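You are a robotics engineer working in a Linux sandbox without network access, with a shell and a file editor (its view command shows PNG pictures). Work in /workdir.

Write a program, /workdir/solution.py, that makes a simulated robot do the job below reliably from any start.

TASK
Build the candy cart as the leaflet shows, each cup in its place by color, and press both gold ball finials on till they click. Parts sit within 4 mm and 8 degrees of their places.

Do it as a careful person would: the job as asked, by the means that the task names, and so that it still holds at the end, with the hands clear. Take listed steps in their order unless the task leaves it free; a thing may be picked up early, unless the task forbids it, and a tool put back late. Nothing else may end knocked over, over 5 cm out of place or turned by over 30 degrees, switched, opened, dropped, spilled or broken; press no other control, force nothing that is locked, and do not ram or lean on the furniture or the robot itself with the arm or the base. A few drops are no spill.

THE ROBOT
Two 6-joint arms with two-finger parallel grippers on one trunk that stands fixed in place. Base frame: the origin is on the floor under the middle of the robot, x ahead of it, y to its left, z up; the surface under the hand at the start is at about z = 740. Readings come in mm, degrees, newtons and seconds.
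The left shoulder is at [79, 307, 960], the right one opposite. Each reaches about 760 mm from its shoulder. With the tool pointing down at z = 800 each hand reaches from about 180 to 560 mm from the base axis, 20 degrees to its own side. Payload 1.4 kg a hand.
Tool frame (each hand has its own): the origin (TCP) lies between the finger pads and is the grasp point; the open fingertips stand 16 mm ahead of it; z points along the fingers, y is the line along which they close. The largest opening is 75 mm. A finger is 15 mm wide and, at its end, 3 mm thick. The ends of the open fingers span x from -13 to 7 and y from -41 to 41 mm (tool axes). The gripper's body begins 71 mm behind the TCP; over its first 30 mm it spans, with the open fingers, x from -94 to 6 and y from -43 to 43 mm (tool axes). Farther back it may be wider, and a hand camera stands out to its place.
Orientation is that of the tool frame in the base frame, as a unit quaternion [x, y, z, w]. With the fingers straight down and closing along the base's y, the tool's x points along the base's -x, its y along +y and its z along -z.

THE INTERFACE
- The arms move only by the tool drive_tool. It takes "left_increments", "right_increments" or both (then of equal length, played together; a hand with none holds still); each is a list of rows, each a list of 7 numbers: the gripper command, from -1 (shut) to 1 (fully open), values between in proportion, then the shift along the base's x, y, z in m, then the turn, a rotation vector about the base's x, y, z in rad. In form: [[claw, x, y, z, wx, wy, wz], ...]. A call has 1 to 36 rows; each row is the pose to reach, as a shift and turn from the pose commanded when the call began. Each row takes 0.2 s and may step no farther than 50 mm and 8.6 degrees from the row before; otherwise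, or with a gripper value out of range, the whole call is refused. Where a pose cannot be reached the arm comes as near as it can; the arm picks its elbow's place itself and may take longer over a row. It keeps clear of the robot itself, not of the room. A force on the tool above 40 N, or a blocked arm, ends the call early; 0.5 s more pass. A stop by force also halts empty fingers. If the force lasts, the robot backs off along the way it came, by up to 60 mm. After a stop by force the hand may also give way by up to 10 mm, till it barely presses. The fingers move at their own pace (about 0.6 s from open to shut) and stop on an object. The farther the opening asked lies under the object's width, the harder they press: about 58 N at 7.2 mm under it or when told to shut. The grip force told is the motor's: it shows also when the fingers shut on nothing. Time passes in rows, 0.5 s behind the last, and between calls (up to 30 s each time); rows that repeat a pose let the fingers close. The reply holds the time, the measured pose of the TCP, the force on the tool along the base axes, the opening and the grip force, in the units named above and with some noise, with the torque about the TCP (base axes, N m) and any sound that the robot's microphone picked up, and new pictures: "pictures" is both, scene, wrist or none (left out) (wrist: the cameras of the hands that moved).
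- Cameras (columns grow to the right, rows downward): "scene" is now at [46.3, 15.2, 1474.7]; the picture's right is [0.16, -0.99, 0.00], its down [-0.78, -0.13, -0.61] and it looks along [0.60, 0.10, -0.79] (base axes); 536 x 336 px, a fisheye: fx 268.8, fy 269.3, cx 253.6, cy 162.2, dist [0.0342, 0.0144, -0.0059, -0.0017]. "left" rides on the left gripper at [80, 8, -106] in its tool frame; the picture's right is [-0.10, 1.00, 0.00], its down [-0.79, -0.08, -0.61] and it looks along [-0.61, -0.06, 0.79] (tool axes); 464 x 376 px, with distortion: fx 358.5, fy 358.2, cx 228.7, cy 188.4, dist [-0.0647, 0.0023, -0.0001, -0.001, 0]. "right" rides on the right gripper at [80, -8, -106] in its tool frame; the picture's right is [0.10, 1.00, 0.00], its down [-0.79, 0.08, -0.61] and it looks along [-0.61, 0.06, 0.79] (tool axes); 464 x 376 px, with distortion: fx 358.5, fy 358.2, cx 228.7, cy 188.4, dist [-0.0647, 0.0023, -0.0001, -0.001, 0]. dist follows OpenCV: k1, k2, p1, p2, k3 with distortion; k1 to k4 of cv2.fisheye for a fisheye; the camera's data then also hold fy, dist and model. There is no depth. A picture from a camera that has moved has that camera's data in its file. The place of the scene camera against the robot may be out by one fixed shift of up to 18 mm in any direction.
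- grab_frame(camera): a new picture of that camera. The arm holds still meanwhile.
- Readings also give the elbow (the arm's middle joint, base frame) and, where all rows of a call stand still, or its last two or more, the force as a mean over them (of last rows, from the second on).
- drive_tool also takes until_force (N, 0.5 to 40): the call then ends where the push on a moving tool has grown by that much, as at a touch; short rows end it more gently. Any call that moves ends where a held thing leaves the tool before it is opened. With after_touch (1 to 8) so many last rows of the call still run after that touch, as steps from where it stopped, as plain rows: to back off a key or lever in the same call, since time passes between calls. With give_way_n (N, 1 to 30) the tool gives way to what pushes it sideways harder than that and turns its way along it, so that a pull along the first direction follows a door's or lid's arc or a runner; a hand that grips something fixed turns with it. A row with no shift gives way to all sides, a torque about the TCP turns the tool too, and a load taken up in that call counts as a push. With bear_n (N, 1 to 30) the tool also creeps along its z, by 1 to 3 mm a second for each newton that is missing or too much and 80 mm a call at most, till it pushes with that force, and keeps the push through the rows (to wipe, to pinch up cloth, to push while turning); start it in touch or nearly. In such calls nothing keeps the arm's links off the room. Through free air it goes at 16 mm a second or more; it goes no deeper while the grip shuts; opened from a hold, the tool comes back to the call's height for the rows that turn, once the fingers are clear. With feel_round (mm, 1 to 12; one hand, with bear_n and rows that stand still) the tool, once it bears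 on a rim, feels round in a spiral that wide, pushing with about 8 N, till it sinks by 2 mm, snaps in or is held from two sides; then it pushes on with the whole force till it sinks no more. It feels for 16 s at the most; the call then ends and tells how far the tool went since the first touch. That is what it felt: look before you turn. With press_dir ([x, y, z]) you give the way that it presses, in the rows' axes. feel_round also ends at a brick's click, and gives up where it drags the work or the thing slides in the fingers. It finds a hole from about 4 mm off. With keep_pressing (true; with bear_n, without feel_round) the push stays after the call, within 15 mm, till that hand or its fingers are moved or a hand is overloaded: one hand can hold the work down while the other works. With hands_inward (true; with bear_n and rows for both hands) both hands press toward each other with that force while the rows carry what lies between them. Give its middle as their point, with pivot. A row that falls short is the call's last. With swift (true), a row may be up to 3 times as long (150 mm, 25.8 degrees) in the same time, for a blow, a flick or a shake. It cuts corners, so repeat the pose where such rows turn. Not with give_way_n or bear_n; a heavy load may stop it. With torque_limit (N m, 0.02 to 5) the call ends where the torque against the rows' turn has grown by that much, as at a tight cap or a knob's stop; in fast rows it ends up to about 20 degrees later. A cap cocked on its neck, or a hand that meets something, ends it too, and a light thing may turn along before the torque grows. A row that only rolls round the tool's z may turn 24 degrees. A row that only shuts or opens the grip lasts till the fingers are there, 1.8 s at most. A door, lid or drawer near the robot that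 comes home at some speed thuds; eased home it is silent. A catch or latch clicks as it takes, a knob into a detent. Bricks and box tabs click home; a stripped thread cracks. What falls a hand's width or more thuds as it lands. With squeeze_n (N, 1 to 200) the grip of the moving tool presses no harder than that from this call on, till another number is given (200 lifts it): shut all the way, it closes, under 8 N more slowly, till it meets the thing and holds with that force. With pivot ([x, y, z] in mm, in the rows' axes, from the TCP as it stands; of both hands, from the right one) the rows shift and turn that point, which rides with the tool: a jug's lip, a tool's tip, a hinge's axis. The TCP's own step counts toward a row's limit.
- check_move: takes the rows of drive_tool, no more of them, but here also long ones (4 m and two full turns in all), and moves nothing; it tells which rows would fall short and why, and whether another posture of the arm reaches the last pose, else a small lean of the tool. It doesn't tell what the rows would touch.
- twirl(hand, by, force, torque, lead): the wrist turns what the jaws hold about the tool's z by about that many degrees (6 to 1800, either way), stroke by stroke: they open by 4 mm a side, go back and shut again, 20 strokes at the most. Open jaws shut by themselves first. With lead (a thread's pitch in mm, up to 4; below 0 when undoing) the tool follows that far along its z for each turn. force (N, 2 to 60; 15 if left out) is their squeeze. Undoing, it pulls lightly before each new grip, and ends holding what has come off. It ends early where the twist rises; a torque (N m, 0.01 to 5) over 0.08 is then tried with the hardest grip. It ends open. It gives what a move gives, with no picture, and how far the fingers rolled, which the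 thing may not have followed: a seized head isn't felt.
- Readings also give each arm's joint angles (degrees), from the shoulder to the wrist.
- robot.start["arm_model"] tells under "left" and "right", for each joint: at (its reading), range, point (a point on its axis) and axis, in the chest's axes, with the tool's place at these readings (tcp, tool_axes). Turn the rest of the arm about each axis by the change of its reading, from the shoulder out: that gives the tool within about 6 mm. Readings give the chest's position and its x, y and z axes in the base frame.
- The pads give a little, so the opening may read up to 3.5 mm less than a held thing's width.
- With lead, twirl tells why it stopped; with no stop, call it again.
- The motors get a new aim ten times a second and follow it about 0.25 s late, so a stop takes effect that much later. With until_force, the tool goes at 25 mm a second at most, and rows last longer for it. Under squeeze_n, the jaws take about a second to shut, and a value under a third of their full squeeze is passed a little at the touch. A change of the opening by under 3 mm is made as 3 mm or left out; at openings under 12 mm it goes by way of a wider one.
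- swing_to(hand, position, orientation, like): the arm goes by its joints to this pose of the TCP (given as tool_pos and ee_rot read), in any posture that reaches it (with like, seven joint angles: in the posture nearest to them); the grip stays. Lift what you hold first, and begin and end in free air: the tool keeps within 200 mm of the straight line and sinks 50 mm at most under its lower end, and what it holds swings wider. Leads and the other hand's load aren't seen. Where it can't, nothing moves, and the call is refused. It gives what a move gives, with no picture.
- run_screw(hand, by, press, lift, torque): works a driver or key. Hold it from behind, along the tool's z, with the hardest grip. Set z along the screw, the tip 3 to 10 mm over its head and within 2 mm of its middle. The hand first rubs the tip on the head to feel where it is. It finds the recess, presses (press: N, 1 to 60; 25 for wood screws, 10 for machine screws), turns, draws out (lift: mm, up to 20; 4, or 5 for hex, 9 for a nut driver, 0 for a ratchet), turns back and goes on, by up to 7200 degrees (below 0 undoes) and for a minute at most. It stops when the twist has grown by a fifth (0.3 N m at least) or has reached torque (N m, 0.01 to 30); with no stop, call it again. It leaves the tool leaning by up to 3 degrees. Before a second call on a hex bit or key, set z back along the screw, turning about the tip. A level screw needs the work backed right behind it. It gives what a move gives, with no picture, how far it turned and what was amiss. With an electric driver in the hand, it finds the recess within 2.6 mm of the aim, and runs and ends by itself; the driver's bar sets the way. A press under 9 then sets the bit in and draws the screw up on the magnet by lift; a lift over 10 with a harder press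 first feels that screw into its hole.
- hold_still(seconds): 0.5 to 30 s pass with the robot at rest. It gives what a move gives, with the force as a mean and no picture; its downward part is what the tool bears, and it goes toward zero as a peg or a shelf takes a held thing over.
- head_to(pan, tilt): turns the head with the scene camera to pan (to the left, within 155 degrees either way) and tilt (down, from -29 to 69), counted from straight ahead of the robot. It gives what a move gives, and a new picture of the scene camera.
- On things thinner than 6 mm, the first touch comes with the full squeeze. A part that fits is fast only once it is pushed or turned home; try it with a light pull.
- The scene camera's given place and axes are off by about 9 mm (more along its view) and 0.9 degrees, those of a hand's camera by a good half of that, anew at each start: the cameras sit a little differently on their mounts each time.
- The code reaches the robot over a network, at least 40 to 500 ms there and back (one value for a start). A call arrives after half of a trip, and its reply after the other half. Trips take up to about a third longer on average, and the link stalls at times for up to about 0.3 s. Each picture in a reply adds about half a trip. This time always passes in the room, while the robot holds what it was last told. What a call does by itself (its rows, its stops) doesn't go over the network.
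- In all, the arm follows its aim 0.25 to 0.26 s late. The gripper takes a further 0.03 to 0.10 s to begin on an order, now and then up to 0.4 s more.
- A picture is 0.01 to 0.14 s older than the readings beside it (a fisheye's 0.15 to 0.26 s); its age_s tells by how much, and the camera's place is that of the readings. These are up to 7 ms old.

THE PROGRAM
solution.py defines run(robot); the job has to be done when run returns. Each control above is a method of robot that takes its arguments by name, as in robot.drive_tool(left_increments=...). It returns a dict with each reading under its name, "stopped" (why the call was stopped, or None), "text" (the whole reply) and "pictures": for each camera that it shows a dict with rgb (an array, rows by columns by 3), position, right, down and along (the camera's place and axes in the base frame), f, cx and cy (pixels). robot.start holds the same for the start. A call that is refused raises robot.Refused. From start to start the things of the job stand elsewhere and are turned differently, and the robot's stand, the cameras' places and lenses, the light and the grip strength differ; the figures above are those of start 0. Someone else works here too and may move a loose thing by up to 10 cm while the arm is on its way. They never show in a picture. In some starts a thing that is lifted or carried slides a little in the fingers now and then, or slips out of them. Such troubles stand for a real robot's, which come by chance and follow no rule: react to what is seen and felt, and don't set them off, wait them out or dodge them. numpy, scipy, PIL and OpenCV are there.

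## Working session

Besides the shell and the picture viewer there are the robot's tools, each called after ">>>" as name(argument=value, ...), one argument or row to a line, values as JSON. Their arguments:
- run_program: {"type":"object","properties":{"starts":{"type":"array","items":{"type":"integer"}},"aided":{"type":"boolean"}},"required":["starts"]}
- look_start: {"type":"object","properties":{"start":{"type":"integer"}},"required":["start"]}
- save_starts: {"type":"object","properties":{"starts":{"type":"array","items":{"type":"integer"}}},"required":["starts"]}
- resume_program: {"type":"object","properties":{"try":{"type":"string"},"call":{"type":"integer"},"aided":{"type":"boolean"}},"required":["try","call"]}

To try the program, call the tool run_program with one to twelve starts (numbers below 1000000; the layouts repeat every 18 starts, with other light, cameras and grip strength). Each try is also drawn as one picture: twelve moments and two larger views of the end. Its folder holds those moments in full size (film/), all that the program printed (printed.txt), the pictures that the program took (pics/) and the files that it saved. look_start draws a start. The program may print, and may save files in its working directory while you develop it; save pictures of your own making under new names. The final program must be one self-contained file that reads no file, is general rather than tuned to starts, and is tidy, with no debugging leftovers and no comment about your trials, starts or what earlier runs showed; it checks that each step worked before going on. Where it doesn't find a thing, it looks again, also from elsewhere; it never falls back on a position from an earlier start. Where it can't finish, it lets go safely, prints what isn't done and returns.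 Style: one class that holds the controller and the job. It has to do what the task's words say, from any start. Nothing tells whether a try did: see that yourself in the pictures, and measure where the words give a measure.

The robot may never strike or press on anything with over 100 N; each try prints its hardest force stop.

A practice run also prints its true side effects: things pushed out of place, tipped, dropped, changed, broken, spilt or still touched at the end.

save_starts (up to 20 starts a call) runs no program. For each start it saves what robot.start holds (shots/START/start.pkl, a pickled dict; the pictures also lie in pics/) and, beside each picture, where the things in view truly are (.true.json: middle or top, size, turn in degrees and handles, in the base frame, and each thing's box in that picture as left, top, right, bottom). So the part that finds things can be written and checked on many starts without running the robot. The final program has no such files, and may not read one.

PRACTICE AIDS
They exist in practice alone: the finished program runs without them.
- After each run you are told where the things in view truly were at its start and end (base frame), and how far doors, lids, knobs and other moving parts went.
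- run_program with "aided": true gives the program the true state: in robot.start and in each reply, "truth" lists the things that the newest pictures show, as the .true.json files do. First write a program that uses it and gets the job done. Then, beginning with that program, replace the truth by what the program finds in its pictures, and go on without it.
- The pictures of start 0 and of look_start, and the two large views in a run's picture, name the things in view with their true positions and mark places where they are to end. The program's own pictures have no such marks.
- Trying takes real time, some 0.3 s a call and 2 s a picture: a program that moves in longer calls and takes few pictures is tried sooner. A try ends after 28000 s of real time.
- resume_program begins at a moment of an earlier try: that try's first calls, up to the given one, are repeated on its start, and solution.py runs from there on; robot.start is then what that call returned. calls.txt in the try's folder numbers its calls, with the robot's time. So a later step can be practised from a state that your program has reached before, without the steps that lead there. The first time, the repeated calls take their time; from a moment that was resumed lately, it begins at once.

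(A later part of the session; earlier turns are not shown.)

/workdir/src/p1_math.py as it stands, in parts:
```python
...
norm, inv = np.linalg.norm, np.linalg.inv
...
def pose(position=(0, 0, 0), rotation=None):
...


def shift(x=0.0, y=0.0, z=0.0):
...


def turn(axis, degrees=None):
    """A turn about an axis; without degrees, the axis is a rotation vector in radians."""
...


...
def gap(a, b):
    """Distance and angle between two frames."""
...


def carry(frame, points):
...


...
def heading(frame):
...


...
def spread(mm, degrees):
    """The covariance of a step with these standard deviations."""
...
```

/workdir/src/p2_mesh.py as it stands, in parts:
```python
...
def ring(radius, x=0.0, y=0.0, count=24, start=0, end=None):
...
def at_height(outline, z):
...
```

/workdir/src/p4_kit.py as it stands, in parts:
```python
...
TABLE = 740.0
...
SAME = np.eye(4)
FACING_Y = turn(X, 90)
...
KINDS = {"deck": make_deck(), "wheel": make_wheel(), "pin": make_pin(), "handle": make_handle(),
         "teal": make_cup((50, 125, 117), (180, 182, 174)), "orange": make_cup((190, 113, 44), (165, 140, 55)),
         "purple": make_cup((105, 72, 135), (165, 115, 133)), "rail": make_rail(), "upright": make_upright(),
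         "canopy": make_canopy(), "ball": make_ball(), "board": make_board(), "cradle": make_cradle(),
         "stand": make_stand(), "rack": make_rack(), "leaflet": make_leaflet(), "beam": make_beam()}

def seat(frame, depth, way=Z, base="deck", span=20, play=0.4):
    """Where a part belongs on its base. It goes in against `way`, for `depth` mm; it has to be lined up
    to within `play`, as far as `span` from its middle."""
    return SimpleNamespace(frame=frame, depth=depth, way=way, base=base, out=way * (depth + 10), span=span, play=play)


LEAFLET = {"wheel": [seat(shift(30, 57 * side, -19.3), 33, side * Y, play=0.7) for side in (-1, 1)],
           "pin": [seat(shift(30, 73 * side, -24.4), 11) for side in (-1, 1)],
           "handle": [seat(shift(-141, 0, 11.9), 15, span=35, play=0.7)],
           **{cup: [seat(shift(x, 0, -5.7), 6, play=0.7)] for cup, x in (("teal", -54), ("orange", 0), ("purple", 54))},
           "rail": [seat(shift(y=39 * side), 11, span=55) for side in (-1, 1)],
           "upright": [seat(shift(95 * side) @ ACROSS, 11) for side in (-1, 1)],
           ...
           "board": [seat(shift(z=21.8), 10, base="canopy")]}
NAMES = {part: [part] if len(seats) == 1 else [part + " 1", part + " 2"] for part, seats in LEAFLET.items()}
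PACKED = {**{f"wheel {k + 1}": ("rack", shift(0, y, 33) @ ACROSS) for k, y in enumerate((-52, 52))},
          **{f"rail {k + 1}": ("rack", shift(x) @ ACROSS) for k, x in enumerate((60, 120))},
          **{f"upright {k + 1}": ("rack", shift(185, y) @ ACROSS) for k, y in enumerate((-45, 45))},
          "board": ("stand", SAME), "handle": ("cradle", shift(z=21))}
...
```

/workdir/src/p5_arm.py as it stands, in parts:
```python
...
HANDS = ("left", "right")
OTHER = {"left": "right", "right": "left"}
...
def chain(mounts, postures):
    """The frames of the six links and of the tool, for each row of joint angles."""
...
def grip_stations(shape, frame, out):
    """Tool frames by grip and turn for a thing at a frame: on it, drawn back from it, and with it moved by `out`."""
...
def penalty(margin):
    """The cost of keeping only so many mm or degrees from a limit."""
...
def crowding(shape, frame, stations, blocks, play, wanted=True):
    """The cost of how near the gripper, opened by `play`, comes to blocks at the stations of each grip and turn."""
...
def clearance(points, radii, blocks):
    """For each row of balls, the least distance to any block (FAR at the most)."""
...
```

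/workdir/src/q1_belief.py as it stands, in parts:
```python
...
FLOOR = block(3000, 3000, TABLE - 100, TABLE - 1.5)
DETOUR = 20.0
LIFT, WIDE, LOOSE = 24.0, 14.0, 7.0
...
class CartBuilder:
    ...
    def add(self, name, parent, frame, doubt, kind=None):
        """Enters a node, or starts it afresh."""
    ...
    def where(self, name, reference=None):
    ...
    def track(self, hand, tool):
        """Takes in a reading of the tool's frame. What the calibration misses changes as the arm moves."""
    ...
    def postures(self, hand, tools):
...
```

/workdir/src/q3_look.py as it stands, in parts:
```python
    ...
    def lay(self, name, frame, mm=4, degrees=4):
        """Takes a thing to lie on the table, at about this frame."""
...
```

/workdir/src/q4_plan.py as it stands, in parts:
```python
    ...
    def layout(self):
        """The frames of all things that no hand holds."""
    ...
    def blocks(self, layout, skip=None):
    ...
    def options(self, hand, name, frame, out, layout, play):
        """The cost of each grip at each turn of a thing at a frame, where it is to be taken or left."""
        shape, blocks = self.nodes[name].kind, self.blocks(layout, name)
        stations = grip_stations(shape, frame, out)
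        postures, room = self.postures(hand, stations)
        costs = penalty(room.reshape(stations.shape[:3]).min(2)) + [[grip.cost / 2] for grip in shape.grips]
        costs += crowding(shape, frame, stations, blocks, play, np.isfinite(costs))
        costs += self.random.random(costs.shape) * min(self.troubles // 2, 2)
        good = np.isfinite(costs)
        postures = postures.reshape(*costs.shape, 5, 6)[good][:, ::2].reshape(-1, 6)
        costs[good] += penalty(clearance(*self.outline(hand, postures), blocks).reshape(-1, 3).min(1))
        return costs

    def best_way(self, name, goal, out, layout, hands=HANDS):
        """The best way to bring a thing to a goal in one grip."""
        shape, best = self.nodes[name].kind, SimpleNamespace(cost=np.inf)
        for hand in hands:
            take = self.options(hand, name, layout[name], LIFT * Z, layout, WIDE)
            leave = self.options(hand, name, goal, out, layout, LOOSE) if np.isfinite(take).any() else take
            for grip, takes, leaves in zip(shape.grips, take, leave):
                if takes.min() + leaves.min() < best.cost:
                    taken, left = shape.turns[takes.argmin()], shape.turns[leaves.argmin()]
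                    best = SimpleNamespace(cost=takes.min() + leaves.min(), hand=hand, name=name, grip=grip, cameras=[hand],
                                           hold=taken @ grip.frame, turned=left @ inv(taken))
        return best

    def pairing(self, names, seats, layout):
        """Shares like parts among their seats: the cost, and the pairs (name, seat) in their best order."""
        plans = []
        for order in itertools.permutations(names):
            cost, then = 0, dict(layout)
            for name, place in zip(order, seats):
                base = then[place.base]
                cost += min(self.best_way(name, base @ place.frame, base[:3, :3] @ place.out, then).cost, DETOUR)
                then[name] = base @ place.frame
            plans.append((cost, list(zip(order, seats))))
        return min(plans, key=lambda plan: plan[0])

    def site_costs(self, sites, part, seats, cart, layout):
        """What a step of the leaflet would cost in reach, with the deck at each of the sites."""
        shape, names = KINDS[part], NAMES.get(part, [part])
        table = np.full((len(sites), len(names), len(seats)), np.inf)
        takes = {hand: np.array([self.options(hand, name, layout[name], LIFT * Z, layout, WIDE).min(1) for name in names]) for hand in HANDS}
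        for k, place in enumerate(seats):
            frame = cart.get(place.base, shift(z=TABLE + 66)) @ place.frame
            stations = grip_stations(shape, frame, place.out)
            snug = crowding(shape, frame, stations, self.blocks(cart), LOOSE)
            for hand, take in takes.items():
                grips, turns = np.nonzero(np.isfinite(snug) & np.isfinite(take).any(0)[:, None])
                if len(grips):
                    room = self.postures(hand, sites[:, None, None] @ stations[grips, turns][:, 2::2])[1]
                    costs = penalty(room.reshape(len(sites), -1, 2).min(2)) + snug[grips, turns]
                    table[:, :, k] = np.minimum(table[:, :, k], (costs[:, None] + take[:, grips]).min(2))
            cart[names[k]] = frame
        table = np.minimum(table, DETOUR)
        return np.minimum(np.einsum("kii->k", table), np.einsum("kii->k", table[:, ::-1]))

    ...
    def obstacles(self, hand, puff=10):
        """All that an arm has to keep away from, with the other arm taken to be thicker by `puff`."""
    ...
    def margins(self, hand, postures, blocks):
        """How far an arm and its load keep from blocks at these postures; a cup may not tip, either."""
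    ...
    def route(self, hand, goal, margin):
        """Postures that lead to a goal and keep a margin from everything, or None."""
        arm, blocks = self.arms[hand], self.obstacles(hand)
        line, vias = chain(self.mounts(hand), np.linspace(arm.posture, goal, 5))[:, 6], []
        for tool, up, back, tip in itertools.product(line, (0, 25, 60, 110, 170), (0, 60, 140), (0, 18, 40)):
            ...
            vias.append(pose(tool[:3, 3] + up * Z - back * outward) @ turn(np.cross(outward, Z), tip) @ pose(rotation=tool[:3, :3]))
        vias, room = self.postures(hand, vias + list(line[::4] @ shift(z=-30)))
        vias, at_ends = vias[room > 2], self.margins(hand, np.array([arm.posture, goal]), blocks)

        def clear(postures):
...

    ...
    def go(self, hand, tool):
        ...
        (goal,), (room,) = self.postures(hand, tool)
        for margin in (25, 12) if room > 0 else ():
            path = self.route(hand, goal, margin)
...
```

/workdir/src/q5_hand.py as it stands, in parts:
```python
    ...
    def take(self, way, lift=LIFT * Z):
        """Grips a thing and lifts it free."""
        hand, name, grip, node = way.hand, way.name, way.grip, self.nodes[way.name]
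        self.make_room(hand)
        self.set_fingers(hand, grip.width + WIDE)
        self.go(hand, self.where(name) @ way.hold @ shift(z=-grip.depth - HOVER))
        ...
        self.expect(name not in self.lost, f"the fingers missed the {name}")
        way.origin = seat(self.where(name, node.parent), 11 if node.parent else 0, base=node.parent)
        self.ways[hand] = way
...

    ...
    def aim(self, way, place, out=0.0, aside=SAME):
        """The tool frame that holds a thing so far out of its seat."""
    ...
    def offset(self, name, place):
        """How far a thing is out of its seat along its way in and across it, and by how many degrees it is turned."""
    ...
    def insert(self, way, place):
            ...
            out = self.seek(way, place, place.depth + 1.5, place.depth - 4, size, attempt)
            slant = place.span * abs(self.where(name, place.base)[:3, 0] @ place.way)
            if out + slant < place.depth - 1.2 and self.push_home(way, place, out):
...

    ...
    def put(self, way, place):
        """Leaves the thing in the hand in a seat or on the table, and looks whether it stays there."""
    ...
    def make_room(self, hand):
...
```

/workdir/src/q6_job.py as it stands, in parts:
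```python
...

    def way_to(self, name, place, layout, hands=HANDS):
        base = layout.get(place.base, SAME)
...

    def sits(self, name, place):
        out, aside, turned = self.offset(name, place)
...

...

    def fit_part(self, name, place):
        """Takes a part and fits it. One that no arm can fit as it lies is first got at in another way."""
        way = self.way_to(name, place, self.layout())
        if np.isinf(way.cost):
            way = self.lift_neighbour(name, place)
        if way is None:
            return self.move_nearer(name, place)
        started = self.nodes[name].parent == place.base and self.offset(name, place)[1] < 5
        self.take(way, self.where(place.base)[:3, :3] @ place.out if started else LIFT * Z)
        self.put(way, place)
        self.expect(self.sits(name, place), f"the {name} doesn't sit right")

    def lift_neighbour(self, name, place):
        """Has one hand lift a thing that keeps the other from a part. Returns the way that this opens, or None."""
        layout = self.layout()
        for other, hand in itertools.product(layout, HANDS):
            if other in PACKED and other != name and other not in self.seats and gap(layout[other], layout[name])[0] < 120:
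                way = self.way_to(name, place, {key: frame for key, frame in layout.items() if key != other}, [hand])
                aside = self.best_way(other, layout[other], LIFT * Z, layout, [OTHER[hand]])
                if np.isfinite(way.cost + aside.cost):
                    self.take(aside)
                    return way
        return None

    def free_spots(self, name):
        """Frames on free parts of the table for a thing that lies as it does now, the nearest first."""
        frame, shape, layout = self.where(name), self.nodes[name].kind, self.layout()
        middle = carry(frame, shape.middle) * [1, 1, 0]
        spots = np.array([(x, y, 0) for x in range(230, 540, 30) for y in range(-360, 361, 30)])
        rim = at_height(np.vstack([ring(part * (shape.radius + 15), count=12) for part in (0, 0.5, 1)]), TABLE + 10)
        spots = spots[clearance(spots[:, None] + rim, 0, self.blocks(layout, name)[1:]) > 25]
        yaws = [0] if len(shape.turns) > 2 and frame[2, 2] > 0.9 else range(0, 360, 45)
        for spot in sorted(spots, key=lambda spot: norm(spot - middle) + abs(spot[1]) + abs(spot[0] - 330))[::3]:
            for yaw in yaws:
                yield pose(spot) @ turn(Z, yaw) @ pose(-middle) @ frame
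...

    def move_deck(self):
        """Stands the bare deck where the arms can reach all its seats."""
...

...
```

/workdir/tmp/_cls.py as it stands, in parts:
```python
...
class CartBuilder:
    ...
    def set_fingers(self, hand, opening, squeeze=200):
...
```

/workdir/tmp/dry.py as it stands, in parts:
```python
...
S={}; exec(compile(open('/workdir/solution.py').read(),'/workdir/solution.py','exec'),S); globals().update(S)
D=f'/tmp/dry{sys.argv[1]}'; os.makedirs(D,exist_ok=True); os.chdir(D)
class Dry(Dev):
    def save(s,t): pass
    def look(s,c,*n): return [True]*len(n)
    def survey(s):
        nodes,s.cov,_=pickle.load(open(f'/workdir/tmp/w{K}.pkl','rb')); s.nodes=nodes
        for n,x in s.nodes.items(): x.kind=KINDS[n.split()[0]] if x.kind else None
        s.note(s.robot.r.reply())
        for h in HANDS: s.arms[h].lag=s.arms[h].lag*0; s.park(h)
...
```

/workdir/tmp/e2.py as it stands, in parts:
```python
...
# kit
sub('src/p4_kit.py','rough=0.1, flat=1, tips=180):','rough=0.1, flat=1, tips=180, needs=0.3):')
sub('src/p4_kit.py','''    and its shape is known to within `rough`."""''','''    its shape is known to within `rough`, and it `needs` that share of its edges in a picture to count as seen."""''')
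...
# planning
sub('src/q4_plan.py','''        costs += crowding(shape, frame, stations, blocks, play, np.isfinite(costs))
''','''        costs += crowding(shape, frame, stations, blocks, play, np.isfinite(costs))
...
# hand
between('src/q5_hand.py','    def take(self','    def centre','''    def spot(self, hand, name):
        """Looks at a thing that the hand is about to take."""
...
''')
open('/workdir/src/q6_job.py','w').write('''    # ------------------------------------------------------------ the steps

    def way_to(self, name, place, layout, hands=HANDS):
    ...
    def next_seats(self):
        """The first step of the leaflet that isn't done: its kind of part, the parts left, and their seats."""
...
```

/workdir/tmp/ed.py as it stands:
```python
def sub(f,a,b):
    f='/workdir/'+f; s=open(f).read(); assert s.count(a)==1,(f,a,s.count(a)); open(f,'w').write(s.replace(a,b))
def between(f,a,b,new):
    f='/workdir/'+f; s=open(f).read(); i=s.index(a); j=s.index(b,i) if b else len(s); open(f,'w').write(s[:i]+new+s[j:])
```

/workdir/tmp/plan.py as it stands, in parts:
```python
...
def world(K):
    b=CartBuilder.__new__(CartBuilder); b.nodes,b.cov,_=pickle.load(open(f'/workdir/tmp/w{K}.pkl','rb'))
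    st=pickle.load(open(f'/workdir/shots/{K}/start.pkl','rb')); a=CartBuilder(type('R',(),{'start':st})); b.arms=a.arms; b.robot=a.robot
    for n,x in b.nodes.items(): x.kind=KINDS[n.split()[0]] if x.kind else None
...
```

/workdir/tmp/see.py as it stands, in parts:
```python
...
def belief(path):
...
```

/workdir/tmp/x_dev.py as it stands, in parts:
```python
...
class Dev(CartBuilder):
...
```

```bash
cd /workdir/tmp; grep -h -A3 "take handle" /tmp/dry14/dbg.txt | head -8; cat > a3.py <<'E'
from plan import *
import itertools
b=world(0); L=b.layout(); L['deck']=shift(390,-20,806)@turn(Z,-75); R={k:v for k,v in L.items() if k!='board'}
for h in HANDS:
    print(h,'pin',b.options(h,'pin 2',L['pin 2'],LIFT*Z,R,WIDE).min(1).round(1),'\n board',b.options(h,'board',L['board'],LIFT*Z,L,WIDE).min(1).round(1))
    for p in LEAFLET['pin']: print('  seat',b.options(h,'pin 2',L['deck']@p.frame,p.out,R,LOOSE).min(1).round(1))
b=world(14); L=b.layout(); L['deck']=shift(450,-20,806)@turn(Z,-60); name='pin 2'; shape=KINDS['pin']
print(L[name])
for h in HANDS:
    print(h,'pin',b.options(h,name,L[name],LIFT*Z,L,WIDE).min(1).round(1))
    for p in LEAFLET['pin']: print('  seat',b.options(h,'pin 2',L['deck']@p.frame,p.out,L,LOOSE).min(1).round(1))
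F=shift(300,200,746.35)@FACING_Y; st=grip_stations(shape,F,LIFT*Z); print(crowding(shape,F,st,[FLOOR],WIDE).min(1))
E
OMP_NUM_THREADS=1 python3 a3.py
```

```text
[70]  take handle right w9.6 cost 1.0 tilt 10 at [374.5 119.6 769.9]
[77]   held 9.6 [-0.1 -0.  -0.2  0.  -0.  -0. ]
[77] !! TROUBLE the right arm has no free way
[77] == step handle t=144
--
[84]  take handle right w9.6 cost 1.0 tilt 10 at [374.4 119.6 769.9]
[90]   held 9.6 [-0.2 -0.  -0.1  0.  -0.  -0. ]
[90] !! TROUBLE the right arm has no free wayTraceback (most recent call last):
  File "/workdir/tmp/a3.py", line 5, in <module>
    print(h,'pin',b.options(h,'pin 2',L['pin 2'],LIFT*Z,R,WIDE).min(1).round(1),'\n board',b.options(h,'board',L['board'],LIFT*Z,L,WIDE).min(1).round(1))
                  ~~~~~~~~~^^^^^^^^^^^^^^^^^^^^^^^^^^^^^^^^^^^^
  File "/workdir/tmp/_cls.py", line 502, in options
    costs += self.random.random(costs.shape) * min(self.troubles // 2, 2)
             ^^^^^^^^^^^
AttributeError: 'CartBuilder' object has no attribute 'random'
```

```bash
cd /workdir/tmp; sed -i 's/b.arms=a.arms; b.robot=a.robot/b.__dict__={**a.__dict__,**b.__dict__}/' plan.py; cat >> a3.py <<'E'
from see import belief
b=belief('/tmp/dry14/x.pkl') if 0 else world(16); L=b.layout(); b.lay('deck',shift(450,0,806)); L=b.layout()
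print({n:L[n][:3,3].round().tolist() for n in L})
w=b.way_to('handle',LEAFLET['handle'][0],L); h=w.hand
T=pose(LIFT*Z)@L['handle']@w.hold; b.track(h,chain(b.arms[h].mounts,b.postures(h,T)[0])[0,6]); b.add('handle',h,inv(w.hold),spread(1,1),KINDS['handle']); b.arms[h].opening=0; b.arms[h].width=9
G=b.aim(w,LEAFLET['handle'][0],25); (g,),(room,)=b.postures(h,G); print(h,b.arms[h].posture,g,room,b.margins(h,np.array([b.arms[h].posture,g]),b.obstacles(h)))
for m in (25,12,6): print(m,b.route(h,g,m))
E
OMP_NUM_THREADS=1 python3 a3.py
```

```text
left pin [inf inf 3.1 inf inf inf inf inf 1.5 2.4 2.2 2.  inf inf inf inf inf inf inf inf inf] 
 board [inf inf inf inf inf inf 0.5 0.5 0.5 0.6 inf]
  seat [1.1 1.  1.  0.9 0.8 0.8 1.  1.2 2.8 1.1 1.1 1.  1.  0.9 inf inf inf 2.3 3.8 inf inf]
  seat [3.  2.3 2.  1.2 1.  0.9 0.9 0.9 2.8 1.5 1.5 1.3 1.2 1.3 inf inf 3.7 2.4 2.6 inf inf]
right pin [inf 1.8 1.3 inf inf inf inf inf inf 1.3 1.1 1.5 inf inf inf inf inf inf inf inf inf] 
 board [0.7 0.6 0.6 0.5 0.5 0.4 0.5 0.6 1.2 inf inf]
  seat [1.8 1.9 1.3 0.8 0.7 0.8 1.  1.2 1.4 1.3 1.2 1.1 0.9 0.8 inf 6.  2.7 1.9 inf inf inf]
  seat [3.5 2.6 1.9 1.5 0.8 0.8 0.9 0.9 2.6 1.4 1.3 1.3 1.2 1.  inf inf inf 2.6 4.9 inf inf]
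[[  -0.04   -0.      1.    307.55]
 [   1.     -0.      0.04 -199.69]
 [   0.      1.      0.    746.35]
 [   0.      0.      0.      1.  ]]
left pin [inf inf inf inf inf inf inf inf inf inf inf inf inf inf inf inf inf inf inf inf inf]
  seat [1.1 1.1 1.  1.  1.  1.  1.  1.  1.1 1.1 1.1 1.1 1.1 1.1 inf 2.2 1.8 1.6 1.7 inf inf]
  seat [2.2 2.2 2.4 inf inf 1.3 1.  1.  1.7 1.8 1.8 1.9 inf inf inf 2.2 2.2 2.  2.  inf inf]
right pin [inf inf inf inf inf inf inf inf inf inf inf inf inf inf inf inf inf inf inf 1.9 2.1]
  seat [3.1 2.5 1.8 0.9 0.7 0.8 0.9 1.  1.1 1.3 1.2 1.2 1.  0.9 inf 2.8 2.6 1.5 1.7 inf inf]
  seat [inf 4.5 3.8 inf inf 0.9 0.9 0.9 2.6 2.2 2.  inf inf inf inf inf inf 3.  5.3 inf inf]
[ inf  inf  inf  inf  inf  inf  inf  inf  inf  inf  inf  inf  inf  inf 0.88 1.54 1.86 1.8  1.48 0.88 0.93]
{'beam': [0.0, 0.0, 0.0], 'leaflet': [753.0, 117.0, 740.0], 'rack': [395.0, 356.0, 758.0], 'deck': [450.0, 0.0, 806.0], 'canopy': [610.0, -175.0, 757.0], 'stand': [384.0, -188.0, 758.0], 'cradle': [375.0, 121.0, 740.0], 'teal': [515.0, -167.0, 740.0], 'orange': [430.0, -391.0, 740.0], 'purple': [448.0, -136.0, 740.0], 'ball 1': [336.0, -250.0, 740.0], 'ball 2': [349.0, -434.0, 740.0], 'pin 1': [503.0, -250.0, 740.0], 'pin 2': [353.0, -165.0, 740.0], 'wheel 1': [394.0, 304.0, 791.0], 'wheel 2': [395.0, 408.0, 791.0], 'rail 1': [455.0, 355.0, 758.0], 'rail 2': [515.0, 355.0, 758.0], 'upright 1': [579.0, 310.0, 758.0], 'upright 2': [580.0, 400.0, 758.0], 'board': [384.0, -188.0, 758.0], 'handle': [375.0, 121.0, 761.0]}
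left [ 32.21  30.53 108.57  36.01  82.62 -57.25] [ 52.12  30.44  93.78  48.13  84.89 -37.18] 39.870324329944765 [18.07  7.78]
25 [[ 32.15  24.45 102.52  48.15  82.62 -57.31]
 [ 47.12  28.55  94.38  50.11  84.32 -42.23]
 [ 52.12  30.44  93.78  48.13  84.89 -37.18]]
12 [[ 32.18  27.7  106.42  40.98  82.62 -57.27]
 [ 42.1   25.9   93.61  54.23  83.75 -47.28]
 [ 52.12  30.44  93.78  48.13  84.89 -37.18]]
6 [[ 37.12  25.17  98.1   51.16  83.19 -52.3 ]
 [ 52.12  30.44  93.78  48.13  84.89 -37.18]]
```

```bash
cd /workdir/tmp; python3 - <<'E'
s=open('dry.py').read()
s=s.replace("    def save(s,t): pass\n","""    def save(s,t): pass
    def expect(s,c,t):
        if not c and not hasattr(s,'saved'): s.saved=1; Dev.save(s,f'/tmp/trouble{K}')
        if not c and s.troubles>0: raise Stop
        super().expect(c,t)
""")
open('dry.py','w').write(s)
E
export OMP_NUM_THREADS=1; (python3 dry.py 0 16 > o1.txt 2>&1 & python3 dry.py 14 > o2.txt 2>&1; wait); cat > a3.py <<'E'
from see import *
np.set_printoptions(precision=1)
for K in (0,14):
  b=belief(f'/tmp/trouble{K}.pkl'); L=b.layout(); print(K,{n:b.where(n,'deck')[:3,3].round(1).tolist() for n in ('wheel 1','wheel 2','pin 1')},L['deck'][:3,3],heading(L['deck']),L['pin 2'][:3,3],b.next_seats()[1])
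  R={k:v for k,v in L.items() if k!='board'}
  for h in HANDS:
    print(h,'pin',b.options(h,'pin 2',L['pin 2'],LIFT*Z,R,WIDE).min(1).round(1))
    for p in b.next_seats()[2]: print('  seat',b.options(h,'pin 2',L['deck']@p.frame,p.out,R,LOOSE).min(1).round(1))
b=belief('/tmp/trouble16.pkl'); (h,w),=b.ways.items(); L=b.layout(); print(L['deck'][:3,3],heading(L['deck']))
G=b.aim(w,LEAFLET['handle'][0],25); (g,),(room,)=b.postures(h,G); print(h,b.arms[h].posture,g,room,b.margins(h,np.array([b.arms[h].posture,g]),b.obstacles(h)))
for n in L:
    m=b.margins(h,np.array([b.arms[h].posture,g]),b.blocks({n:L[n]})[1:])
    if m.min()<30: print(n,m)
E
python3 a3.py
```

```text
0 {'wheel 1': [29.9, -57.0, -19.3], 'wheel 2': [30.0, 57.0, -19.3], 'pin 1': [30.0, -73.0, -24.4]} [390. -20. 806.] -75.00000000000003 [ 194.1 -232.6  740. ] ['pin 2']
left pin [inf inf 3.1 inf inf inf inf inf 1.5 2.4 2.2 2.  inf inf inf inf inf inf inf inf inf]
  seat [inf inf inf inf 1.7 inf inf inf inf inf inf inf inf inf inf inf inf inf inf inf inf]
right pin [inf 1.8 1.3 inf inf inf inf inf inf 1.3 1.1 1.5 inf inf inf inf inf inf inf inf inf]
  seat [inf inf inf inf 1.5 inf inf inf inf inf inf inf inf 1.3 inf inf inf inf inf inf inf]
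14 {'wheel 1': [30.0, 57.0, -19.3], 'wheel 2': [30.0, -57.0, -19.3], 'pin 1': [209.4, 66.4, -66.0]} [470.   0. 806.] 180.0 [ 307.5 -199.7  746.4] ['pin 1', 'pin 2']
left pin [inf inf inf inf inf inf inf inf inf inf inf inf inf inf inf inf inf inf inf inf inf]
  seat [inf inf 1.9 1.7 2.7 inf inf 1.8 1.7 3.  1.7 1.5 1.6 1.8 inf inf inf 2.1 inf inf inf]
  seat [inf inf inf inf inf inf inf inf inf inf inf inf inf inf inf inf inf inf inf inf inf]
right pin [inf inf inf inf inf inf inf inf inf inf inf inf inf inf inf inf inf inf inf 1.9 2.1]
  seat [inf inf inf inf inf inf inf inf inf inf inf inf inf inf inf inf inf inf inf inf inf]
  seat [1.3 1.5 1.7 2.3 inf inf inf 1.8 1.7 1.5 1.6 1.6 1.6 2.3 inf inf 1.9 1.8 1.9 inf inf]
[430.  40. 806.] 0.0
right [ 54.8  67.4  40.8  60.2  83.2 -31.6] [ 58.2  32.1  91.1  44.9  83.7 -28.4] 43.1211954729844 [0.4 7.8]
deck [0.4 7.8]
cradle [18.1 60. ]
```

```bash
cd /workdir/tmp; cat > e3.py <<'E'
from ed import *
between('src/q4_plan.py','    def best_way(','    def pairing','''    def takes(self, name, layout):
        """The costs for each hand to take a thing, and the packed part that the other hand has to lift for that, if any."""
        near = [other for other in PACKED if other in layout and other not in (name, *self.seats) and gap(layout[other], layout[name])[0] < 100]
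        for blocker in [None] + near:
            rest = {other: frame for other, frame in layout.items() if other != blocker}
            costs = {hand: self.options(hand, name, layout[name], LIFT * Z, rest, WIDE) for hand in HANDS}
            for hand in HANDS if blocker else ():
                costs[hand] += self.options(OTHER[hand], blocker, layout[blocker], LIFT * Z, layout, WIDE).min()
            if any(np.isfinite(cost).any() for cost in costs.values()):
                break
        return costs, blocker

    def best_way(self, name, goal, out, layout, hands=HANDS):
        """The best way to bring a thing to a goal in one grip."""
        shape, best = self.nodes[name].kind, SimpleNamespace(cost=np.inf)
        costs, blocker = self.takes(name, layout)
        for hand in hands:
            leave = self.options(hand, name, goal, out, layout, LOOSE) if np.isfinite(costs[hand]).any() else costs[hand]
            for grip, takes, leaves in zip(shape.grips, costs[hand], leave):
                if takes.min() + leaves.min() < best.cost:
                    taken, left = shape.turns[takes.argmin()], shape.turns[leaves.argmin()]
                    best = SimpleNamespace(cost=takes.min() + leaves.min(), hand=hand, name=name, grip=grip, cameras=[hand],
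                                           hold=taken @ grip.frame, turned=left @ inv(taken), blocker=blocker)
        return best

    def way_to(self, name, place, layout):
        base = layout.get(place.base, SAME)
        return self.best_way(name, base @ place.frame, base[:3, :3] @ place.out, layout)

''')
sub('src/q4_plan.py','''                base = then[place.base]
                cost += min(self.best_way(name, base @ place.frame, base[:3, :3] @ place.out, then).cost, DETOUR)
                then[name] = base @ place.frame
''','''                cost += min(self.way_to(name, place, then).cost, DETOUR)
                then[name] = then[place.base] @ place.frame
''')
sub('src/q4_plan.py','''        costs += crowding(shape, frame, stations, blocks, play, np.isfinite(costs))
''','''        costs += penalty(clearance(carry(frame, shape.hull) + [[out], [out + 35 * Z]], 0, blocks).min() - 2) / 4
        costs += crowding(shape, frame, stations, blocks, play, np.isfinite(costs))
''')
sub('src/q4_plan.py','''        takes = {hand: np.array([self.options(hand, name, layout[name], LIFT * Z, layout, WIDE).min(1) for name in names]) for hand in HANDS}
''','''        takes = [self.takes(name, layout)[0] for name in names]
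        takes = {hand: np.array([take[hand].min(1) for take in takes]) for hand in HANDS}
''')
sub('src/q4_plan.py','''        vias, room = self.postures(hand, vias + list(line[::4] @ shift(z=-30)))
''','''        vias += [shift(x, y, 10) @ tool for tool in line[::4] for x, y in ring(40, count=6)]
        vias, room = self.postures(hand, vias + list(line[::4] @ shift(z=-30)))
''')
sub('src/q4_plan.py','for margin in (25, 12) if','for margin in (25, 12, 6) if')
sub('src/q5_hand.py','''        self.make_room(hand)
        self.set_fingers(hand, grip.width + WIDE)''','''        if way.blocker:
            self.take(self.best_way(way.blocker, self.where(way.blocker), LIFT * Z, self.layout(), [OTHER[hand]]))
        self.make_room(hand)
        self.set_fingers(hand, grip.width + WIDE)''')
between('src/q6_job.py','    def way_to(','    def sits','')
between('src/q6_job.py','    def fit_part(','    def move_deck','''    def fit_part(self, name, place):
        way = self.way_to(name, place, self.layout())
        if np.isinf(way.cost):
            return self.move_nearer(name, place)
        started = self.nodes[name].parent == place.base and self.offset(name, place)[1] < 5
        self.take(way, self.where(place.base)[:3, :3] @ place.out if started else LIFT * Z)
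        self.put(way, place)
        self.expect(self.sits(name, place), f"the {name} doesn't sit right")

    def free_spots(self, name):
        """Places on free parts of the table for a thing that lies as it does now. A standing pin needs a hole."""
        frame, shape = self.where(name), self.nodes[name].kind
        if name in NAMES["pin"] and frame[2, 2] > 0.9:
            return PIN_HOLES
        spots = self.random.uniform((220, -360, 0), (520, 360, 0), (400, 3))
        rim = at_height(np.vstack([ring(part * (shape.radius + 15), count=12) for part in (0, 0.5, 1)]), TABLE + 10)
        spots = spots[clearance(spots[:, None] + rim, 0, self.blocks(self.layout(), name)[1:]) > 25]
        centred = pose(-carry(frame, shape.middle) * [1, 1, 0]) @ frame
        return [seat(pose(spot) @ turn(Z, self.random.uniform(0, 360)) @ centred, 0, base=None) for spot in spots]

    def move_nearer(self, name, place):
        """Sets a part down where an arm can take it to its seat."""
        layout, plans = self.layout(), []
        for spot in self.free_spots(name):
            if sum(cost < DETOUR for cost, _, _ in plans) < 5:
                onward = self.way_to(name, place, {**layout, name: layout.get(spot.base, SAME) @ spot.frame}).cost
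                way = self.way_to(name, spot, layout) if np.isfinite(onward) else SimpleNamespace(cost=np.inf)
                plans.append((way.cost + onward, way, spot))
        cost, way, spot = min(plans, key=lambda plan: plan[0], default=(np.inf, None, None))
        self.expect(np.isfinite(cost), f"no arm can fit the {name}")
        self.take(way)
        self.put(way, spot)

''')
sub('src/p4_kit.py','NAMES = {part','PIN_HOLES = [seat(shift(x, 0, -11), 11, base="stand") for x in (-60.5, -105)]\nNAMES = {part')
E
python3 e3.py; python3 build.py x_dev.py; export OMP_NUM_THREADS=1; (python3 dry.py 0 16 > o1.txt 2>&1 & python3 dry.py 14 > o2.txt 2>&1; wait); cat o1.txt o2.txt
```

```text
1899 lines
the handle won't go in
0 169 1446 deckrNone wheel1r wheel2r pin1r pin2r boardlstand handlelcradle ["[121] !! TROUBLE the handle won't go in"] ["ft', 'right'] [228.4  14.1 914.6] [ 0.6  0.4 -0.7]", "ft', 'right'] [228.4  14.1 914.6] [ 0.6  0.4 -0.7]"] [168] ** real 55 cpu 54
16 235 1862 deckrNone wheel1r wheel2l pin1r pin2l handlel tealr oranger purpler rail1l rail2l upright1l upright2l canopyr ball2r ball1r boardr [] ["ght', 'left'] [442.3 113.6 937.9] [-0.  -0.8 -0.6]"] [234] ** real 47 cpu 101
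no arm can fit the pin 2
14 41 372 decklNone wheel2l wheel1r ['[40] !! TROUBLE no arm can fit the pin 2'] [] [40] ** real 54 cpu 54
```

```bash
cd /workdir/tmp; grep -A8 "take handle" /tmp/dry0/dbg.txt | head; export OMP_NUM_THREADS=1;  cat > a3.py <<'E'
from see import *
np.set_printoptions(precision=1)
b=belief('/tmp/trouble14.pkl'); L=b.layout(); part,names,seats=b.next_seats(); c,pairs=b.pairing(names,seats,L); name,place=pairs[0]; print(c,name,place.frame[:3,3],L['deck'][:3,3],heading(L['deck']))
for h in HANDS: print('  seat',b.options(h,'pin 2',L['deck']@place.frame,place.out,L,LOOSE).min(1).round(1))
sp=b.free_spots(name); print(len(sp))
for s in sp[:40]:
    t,_=b.takes(name,{**L,name:s.frame}); print(s.frame[:2,3],round(np.degrees(np.arctan2(s.frame[1,2],s.frame[0,2]))),[np.flatnonzero(np.isfinite(t[h].min(1))) for h in HANDS])
E
python3 a3.py | head -30
```

```text
[70]  take handle left w9.6 cost 1.2 tilt 10 at [374.5 122.4 769.9]
[76]   held 9.6 [ 0.1  0.  -0.  -0.   0.   0. ]
[79]   seek 0 [ 0.  0. 18.  0.] -> [ 0.1  0.1 11.   0. ]
[80]   seek 0 [ 0.1  0.1 11.   0. ] -> [0.2 0.1 0.  0. ]
[80]   in hand [ 0.1  0.  -0.  -0.   0.   0. ]
[83] ** put handle l deck x1 [0.2 0.1 0.  0. ]
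[83] == step teal t=136
[83]  take teal right w44 cost 1.0 tilt 10 at [ 514.  -167.7  774.9]
[90]   held 44 [-0.1 -0.  -0.   0.1 -0.   0. ]
22.223527071360355 pin 2 [ 30.  -73.  -24.4] [470.   0. 806.] 180.0
  seat [inf inf 2.1 1.9 2.9 inf inf 2.  1.9 3.2 1.9 1.7 1.8 2.  inf inf inf 2.3 inf inf inf]
  seat [inf inf inf inf inf inf inf inf inf inf inf inf inf inf inf inf inf inf inf inf inf]
17
[ 484.4 -149.9] 12 [array([], dtype=int64), array([19, 20])]
[ 360.4 -110.3] -11 [array([20]), array([18, 19, 20])]
[ 481.7 -127.3] 124 [array([], dtype=int64), array([14])]
[501.6  -0.6] 169 [array([], dtype=int64), array([], dtype=int64)]
[500.   13.2] -127 [array([], dtype=int64), array([], dtype=int64)]
[313.3 -64.1] -4 [array([], dtype=int64), array([], dtype=int64)]
[ 380.9 -134.3] 48 [array([], dtype=int64), array([20])]
[ 526.5 -105.7] -129 [array([], dtype=int64), array([14, 15])]
[ 371.1 -343. ] -41 [array([], dtype=int64), array([18, 19, 20])]
[ 376.2 -153.6] 165 [array([15, 16]), array([14, 15, 16])]
[ 399.8 -351.2] -7 [array([], dtype=int64), array([19, 20])]
[ 362.1 -120.4] 126 [array([15]), array([14, 15, 19, 20])]
[ 520.3 -167.9] -107 [array([], dtype=int64), array([14, 15, 19])]
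[ 368.  -102.3] -100 [array([20]), array([15, 16, 18])]
[312.8 -80.5] -47 [array([19, 20]), array([14, 18, 19, 20])]
[ 407.7 -327.9] -152 [array([], dtype=int64), array([14, 15, 16])]
[ 369.  -118.7] 50 [array([14, 20]), array([20])]
```

```bash
cd /workdir/tmp; cat > e4.py <<'E'
from ed import *
sub('src/q6_job.py','(400, 3))','(1500, 3))')
sub('src/q6_job.py','name)[1:]) > 25]','name)[1:]) > 12][:300]')
sub('src/p4_kit.py','''base="deck", span=20, play=0.4):''','''base="deck", span=20, play=0.4, length=X):''')
sub('src/p4_kit.py','''as far as `span` from its middle."""''','''as far as `span` from its middle along its `length`."""''')
sub('src/p4_kit.py','span=span, play=play)','span=span, play=play, length=length)')
sub('src/p4_kit.py','span=35, play=0.7)','span=35, play=0.7, length=Y)')
sub('src/q5_hand.py','abs(self.where(name, place.base)[:3, 0] @ place.way)','abs(place.way @ self.where(name, place.base)[:3, :3] @ place.length)')
sub('src/q5_hand.py','11 if node.parent else 0, base=node.parent)','11 if node.parent else 0, base=node.parent, span=1)')
E
python3 e4.py; sed -i 's#/tmp/dry{sys.argv\[1\]}#/tmp/dry#; s#open(.dbg.txt.,.w.).close(); m=#os.makedirs(f"{D}/{K}",exist_ok=True); os.chdir(f"{D}/{K}"); open("dbg.txt","w").close(); m=#' dry.py; python3 build.py x_dev.py; export OMP_NUM_THREADS=1; (python3 dry.py 0 2 3 4 5 6 7 8 > o1.txt 2>&1 & python3 dry.py 14 9 10 11 12 13 15 17 > o2.txt 2>&1; wait); cat o1.txt o2.txt | sed 's/wheel/W/g; s/upright/U/g; s/rail/R/g; s/canopy/C/g; s/ball/B/g' | cut -c1-230
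```

```text
1899 lines
Still running in the background as job /tmp/bash_jobs.1000/6caa7e183a5b (pid 5740).
```

```bash
cat /tmp/bash_jobs.1000/6caa7e183a5b/stdout
```

```text
1899 lines
0 247 2003 deckrNone W1r W2r pin1r pin2r boardlstand handlel tealr oranger purpler R2l R1l U2l U1l Cr B1r B2r boardr [] ["ght', 'left'] [199.9  -8.6 944.5] [ 0.8 -0.2 -0.6]"] [246] ** real 67 cpu 67
2 234 1890 deckrNone W2l W1r pin1r pin2l handlel tealr oranger purpler R1l R2l U2l U1l Cr B2r B1r boardr [] ["ght', 'left'] [282.2 113.6 947.7] [ 0.  -0.8 -0.6]"] [233] ** real 47 cpu 113
3 232 1814 decklNone W1l W2l pin2l pin1l handlel tealr oranger purplel R1l R2l U1l U2l Cr B1r B2l boardl [] ["ght', 'left'] [282.1 141.9 952.5] [ 0.8 -0.2 -0.6]"] [231] ** real 49 cpu 161
4 230 1742 decklNone W1l W2l pin2l pin1l handlel tealr oranger purpler R1l R2l U2l U1l Cr B1r B2r boardr [] ["ght', 'left'] [282.9 112.9 945.2] [-0.  -0.8 -0.6]"] [229] ** real 40 cpu 200
5 233 1801 deckrNone W2l W1r pin2r pin1r handlel tealr oranger purpler R2l R1l U2l U1l Cr B1r B2r boardr [] ["ght', 'left'] [282.1  93.  945.6] [ 0.  -0.8 -0.6]"] [232] ** real 54 cpu 253
6 234 1869 deckrNone W2l W1r pin2r pin1r handlel tealr oranger purpler R1l R2l U2l U1l Cr B1r B2r boardr [] ["ght', 'left'] [282.6 113.3 944.5] [-0.  -0.8 -0.6]"] [233] ** real 56 cpu 309
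7 236 1876 decklNone W1l W2l pin1l pin2r handlel tealr oranger purplel R1l R2l U2l U1l Cr B2r B1l boardr [] ["ght', 'left'] [462.  133.4 938.1] [ 0.  -0.8 -0.6]"] [235] ** real 45 cpu 353
8 234 1857 decklNone W1l W2l pin1r pin2r handlel tealr oranger purpler R1l R2l U2l U1l Cr B1r B2r boardr [] ["ght', 'left'] [140.5  -7.6 945.6] [ 0.8 -0.2 -0.6]"] [233] ** real 34 cpu 387
no arm can fit the pin 2
14 247 2057 decklNone W2l W1r pin2rNone pin2l pin1r handlel tealr oranger purpler R1l R2l U2l U1l Cr B1r B2r boardl ['[40] !! TROUBLE no arm can fit the pin 2'] ["ght', 'left'] [462.4 114.  937.3] [ 0.  -0.8 -0.6]"] [246] ** real 
9 232 1768 decklNone W2l W1r pin1r pin2r handlel tealr oranger purpler R1l R2l U2l U1l Cr B1r B2r boardr [] ["ght', 'left'] [282.8 112.9 945.1] [ 0.  -0.8 -0.6]"] [231] ** real 37 cpu 194
10 232 1792 decklNone W2l W1l pin2l pin1r handler tealr oranger purpler R1l R2l U2l U1l Cr B2r B1r boardl [] ["ght', 'left'] [403.2 225.8 945.8] [ 0.2 -0.8 -0.6]"] [231] ** real 75 cpu 268
11 236 1857 decklNone W1r W2l pin1r pin2l handlel tealr oranger purpler R1l R2l U1l U2l Cr B1r B2r boardr [] ["ght', 'left'] [402.8 166.3 944.4] [ 0.2 -0.8 -0.6]"] [235] ** real 45 cpu 312
no arm can fit the purple
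12 109 862 deckrNone W2l W1r pin1r pin2r handlel tealr oranger ['[108] !! TROUBLE no arm can fit the purple'] [] [108] ** real 155 cpu 466
13 233 1915 decklNone W2l W1l pin2l pin1r handlel teall oranger purplel R1l R2l U1l U2l Cr B1r B2l boardl [] ["ght', 'left'] [403.2 265.6 945.4] [ 0.2 -0.8 -0.6]"] [232] ** real 54 cpu 519
15 233 1868 decklNone W1l W2l pin1l pin2r handlel tealr oranger purpler R1l R2l U2l U1l Cr B2r B1r boardr [] ["ght', 'left'] [148.  150.3 952.4] [ 0.6 -0.6 -0.6]"] [232] ** real 57 cpu 576
17 237 1904 decklNone W1r W2l pin1l pin2r handlel tealr oranger purpler R1l R2l U1l U2l Cr B2r B1r boardl [] ["ght', 'left'] [236.6  -7.6 944.5] [ 0.8 -0.  -0.6]"] [236] ** real 78 cpu 653
```

```bash
cd /workdir/tmp; echo '{}' > cfg.json
```

```text
(no output)
```

>>> run_program(
  starts=[19,20,21],
)

```text
start 19: the program ran to its end; ended at 1079 s after 594 calls; force stops 0; side effects: none; picture: runs/027_start19/film.png
truly, at the start (base frame, mm): plywood cart deck middle [393.0, 106.0, 784.0], turned -91.0 degrees; pink cart wheel middle [295.0, 407.0, 791.0], turned -90.0 degrees; white scalloped rail middle [355.0, 355.0, 765.0], turned -90.0 degrees; white cart upright middle [480.0, 400.0, 817.0], turned -90.0 degrees; pink cart wheel middle [295.0, 303.0, 791.0], turned -90.0 degrees; white scalloped rail middle [415.0, 355.0, 765.0], turned -90.0 degrees; white cart upright middle [480.0, 310.0, 817.0], turned -90.0 degrees; teal candy cup middle [454.0, -96.0, 757.0], turned 171.0 degrees; orange candy cup middle [345.0, -407.0, 757.0], turned -4.0 degrees; purple candy cup middle [385.0, -152.0, 757.0], turned 66.0 degrees; striped canopy middle [489.0, -258.0, 759.0], turned -90.0 degrees; candy chalkboard middle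 [285.0, -187.0, 784.0], turned -90.0 degrees; cart handle middle [275.0, 120.0, 761.0], turned 0.0 degrees; gold ball finial middle [264.0, -280.0, 751.0], turned 135.0 degrees; gold ball finial middle [390.0, -308.0, 751.0], turned 133.0 degrees; rainbow wheel middle [440.0, -565.0, 754.0], turned -70.0 degrees
truly, at the end (base frame, mm): plywood cart deck middle [403.0, 44.0, 784.0], turned 29.0 degrees; pink cart wheel middle [423.0, 120.0, 786.0], turned -151.0 degrees; white scalloped rail middle [405.0, 90.0, 812.0], turned -151.0 degrees; white cart upright middle [340.0, 10.0, 864.0], turned 118.0 degrees; striped canopy middle [424.0, 56.0, 920.0], turned -151.0 degrees; candy chalkboard middle [424.0, 56.0, 965.0], turned -151.0 degrees; cart handle middle [300.0, -13.0, 818.0], turned 29.0 degrees; gold ball finial middle [507.0, 101.0, 935.0], turned -166.0 degrees; gold ball finial middle [340.0, 10.0, 935.0], turned 161.0 degrees; white bearing disc middle [285.0, -645.0, 744.0], turned -90.0 degrees; rainbow wheel middle [440.0, -565.0, 754.0], turned -70.0 degrees; white balloon collar middle [330.0, 745.0, 749.0], turned -90.0 degrees; striped paper balloon middle [480.0, 725.0, 813.0], turned -90.0 degrees

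start 20: the program ran to its end; ended at 496 s after 228 calls; force stops 0; side effects: cart deck on the floor; picture: runs/027_start20/film.png
truly, at the start (base frame, mm): plywood cart deck middle [651.0, 12.0, 784.0], turned 94.0 degrees; pink cart wheel middle [395.0, 357.0, 791.0], turned -90.0 degrees; white scalloped rail middle [455.0, 305.0, 765.0], turned -90.0 degrees; white cart upright middle [580.0, 350.0, 817.0], turned -90.0 degrees; pink cart wheel middle [395.0, 253.0, 791.0], turned -90.0 degrees; white scalloped rail middle [515.0, 305.0, 765.0], turned -90.0 degrees; white cart upright middle [580.0, 260.0, 817.0], turned -90.0 degrees; teal candy cup middle [427.0, -162.0, 757.0], turned -14.0 degrees; orange candy cup middle [514.0, -409.0, 757.0], turned -120.0 degrees; purple candy cup middle [667.0, -198.0, 757.0], turned 81.0 degrees; striped canopy middle [762.0, -320.0, 759.0], turned -176.0 degrees; candy chalkboard middle [385.0, -237.0, 784.0], turned -90.0 degrees; cart handle middle [375.0, 70.0, 761.0], turned 0.0 degrees; gold ball finial middle [437.0, -305.0, 751.0], turned 79.0 degrees; gold ball finial middle [382.0, -484.0, 751.0], turned 129.0 degrees; white balloon collar middle [430.0, 695.0, 749.0], turned -90.0 degrees
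truly, at the end (base frame, mm): plywood cart deck middle [429.0, 73.0, 34.0], turned -122.0 degrees; pink cart wheel middle [395.0, 357.0, 791.0], turned -90.0 degrees; white scalloped rail middle [455.0, 305.0, 765.0], turned -90.0 degrees; white cart upright middle [580.0, 350.0, 817.0], turned -90.0 degrees; pink cart wheel middle [395.0, 253.0, 791.0], turned -90.0 degrees; gold axle pin middle [488.0, 3.0, 754.0], turned 11.0 degrees; white scalloped rail middle [515.0, 305.0, 765.0], turned -90.0 degrees; white cart upright middle [580.0, 260.0, 817.0], turned -90.0 degrees; teal candy cup middle [427.0, -162.0, 757.0], turned -14.0 degrees; orange candy cup middle [514.0, -409.0, 757.0], turned -120.0 degrees; purple candy cup middle [667.0, -198.0, 757.0], turned 81.0 degrees; striped canopy middle [762.0, -320.0, 759.0], turned -176.0 degrees; candy chalkboard middle [385.0, -237.0, 784.0], turned -90.0 degrees; cart handle middle [375.0, 70.0, 761.0], turned 0.0 degrees; gold ball finial middle [437.0, -305.0, 751.0], turned 79.0 degrees; gold ball finial middle [382.0, -484.0, 751.0], turned 129.0 degrees
the deck isn't to be seen where it was put
the deck is nowhere to be seen
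the deck is nowhere to be seen
the deck is nowhere to be seen
the deck is nowhere to be seen
the deck is nowhere to be seen

start 21: the program ran to its end; ended at 1033 s after 630 calls; force stops 0; side effects: none; picture: runs/027_start21/film.png
truly, at the start (base frame, mm): plywood cart deck middle [502.0, 118.0, 784.0], turned -98.0 degrees; pink cart wheel middle [345.0, 407.0, 791.0], turned -90.0 degrees; gold axle pin middle [640.0, 22.0, 754.0], turned -30.0 degrees; white scalloped rail middle [405.0, 355.0, 765.0], turned -90.0 degrees; white cart upright middle [530.0, 400.0, 817.0], turned -90.0 degrees; pink cart wheel middle [345.0, 303.0, 791.0], turned -90.0 degrees; gold axle pin middle [286.0, -51.0, 754.0], turned 48.0 degrees; white scalloped rail middle [465.0, 355.0, 765.0], turned -90.0 degrees; white cart upright middle [530.0, 310.0, 817.0], turned -90.0 degrees; teal candy cup middle [402.0, -229.0, 757.0], turned -174.0 degrees; orange candy cup middle [476.0, -344.0, 757.0], turned 80.0 degrees; purple candy cup middle [407.0, -62.0, 757.0], turned 97.0 degrees; striped canopy middle [556.0, -175.0, 759.0], turned 91.0 degrees; candy chalkboard middle [335.0, -187.0, 784.0], turned -90.0 degrees; cart handle middle [325.0, 120.0, 761.0], turned 0.0 degrees; gold ball finial middle [363.0, -290.0, 751.0], turned 41.0 degrees
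truly, at the end (base frame, mm): plywood cart deck middle [461.0, 122.0, 784.0], turned -60.0 degrees; white scalloped rail middle [438.0, 84.0, 812.0], turned 120.0 degrees; white cart upright middle [520.0, 20.0, 864.0], turned -150.0 degrees; pink cart wheel middle [437.0, 48.0, 786.0], turned -60.0 degrees; teal candy cup middle [445.0, 149.0, 817.0], turned -99.0 degrees; orange candy cup middle [472.0, 103.0, 817.0], turned 126.0 degrees; purple candy cup middle [499.0, 56.0, 817.0], turned 108.0 degrees; striped canopy middle [473.0, 102.0, 920.0], turned 120.0 degrees; candy chalkboard middle [473.0, 102.0, 965.0], turned -60.0 degrees; cart handle middle [404.0, 225.0, 818.0], turned 120.0 degrees; gold ball finial middle [426.0, 185.0, 935.0], turned 164.0 degrees; gold ball finial middle [520.0, 20.0, 935.0], turned -27.0 degrees; white bearing disc middle [335.0, -645.0, 744.0], turned -90.0 degrees; white balloon collar middle [380.0, 745.0, 749.0], turned -90.0 degrees; rainbow wheel middle [490.0, -565.0, 754.0], turned -70.0 degrees
the pin 1 isn't to be seen where it was put
```

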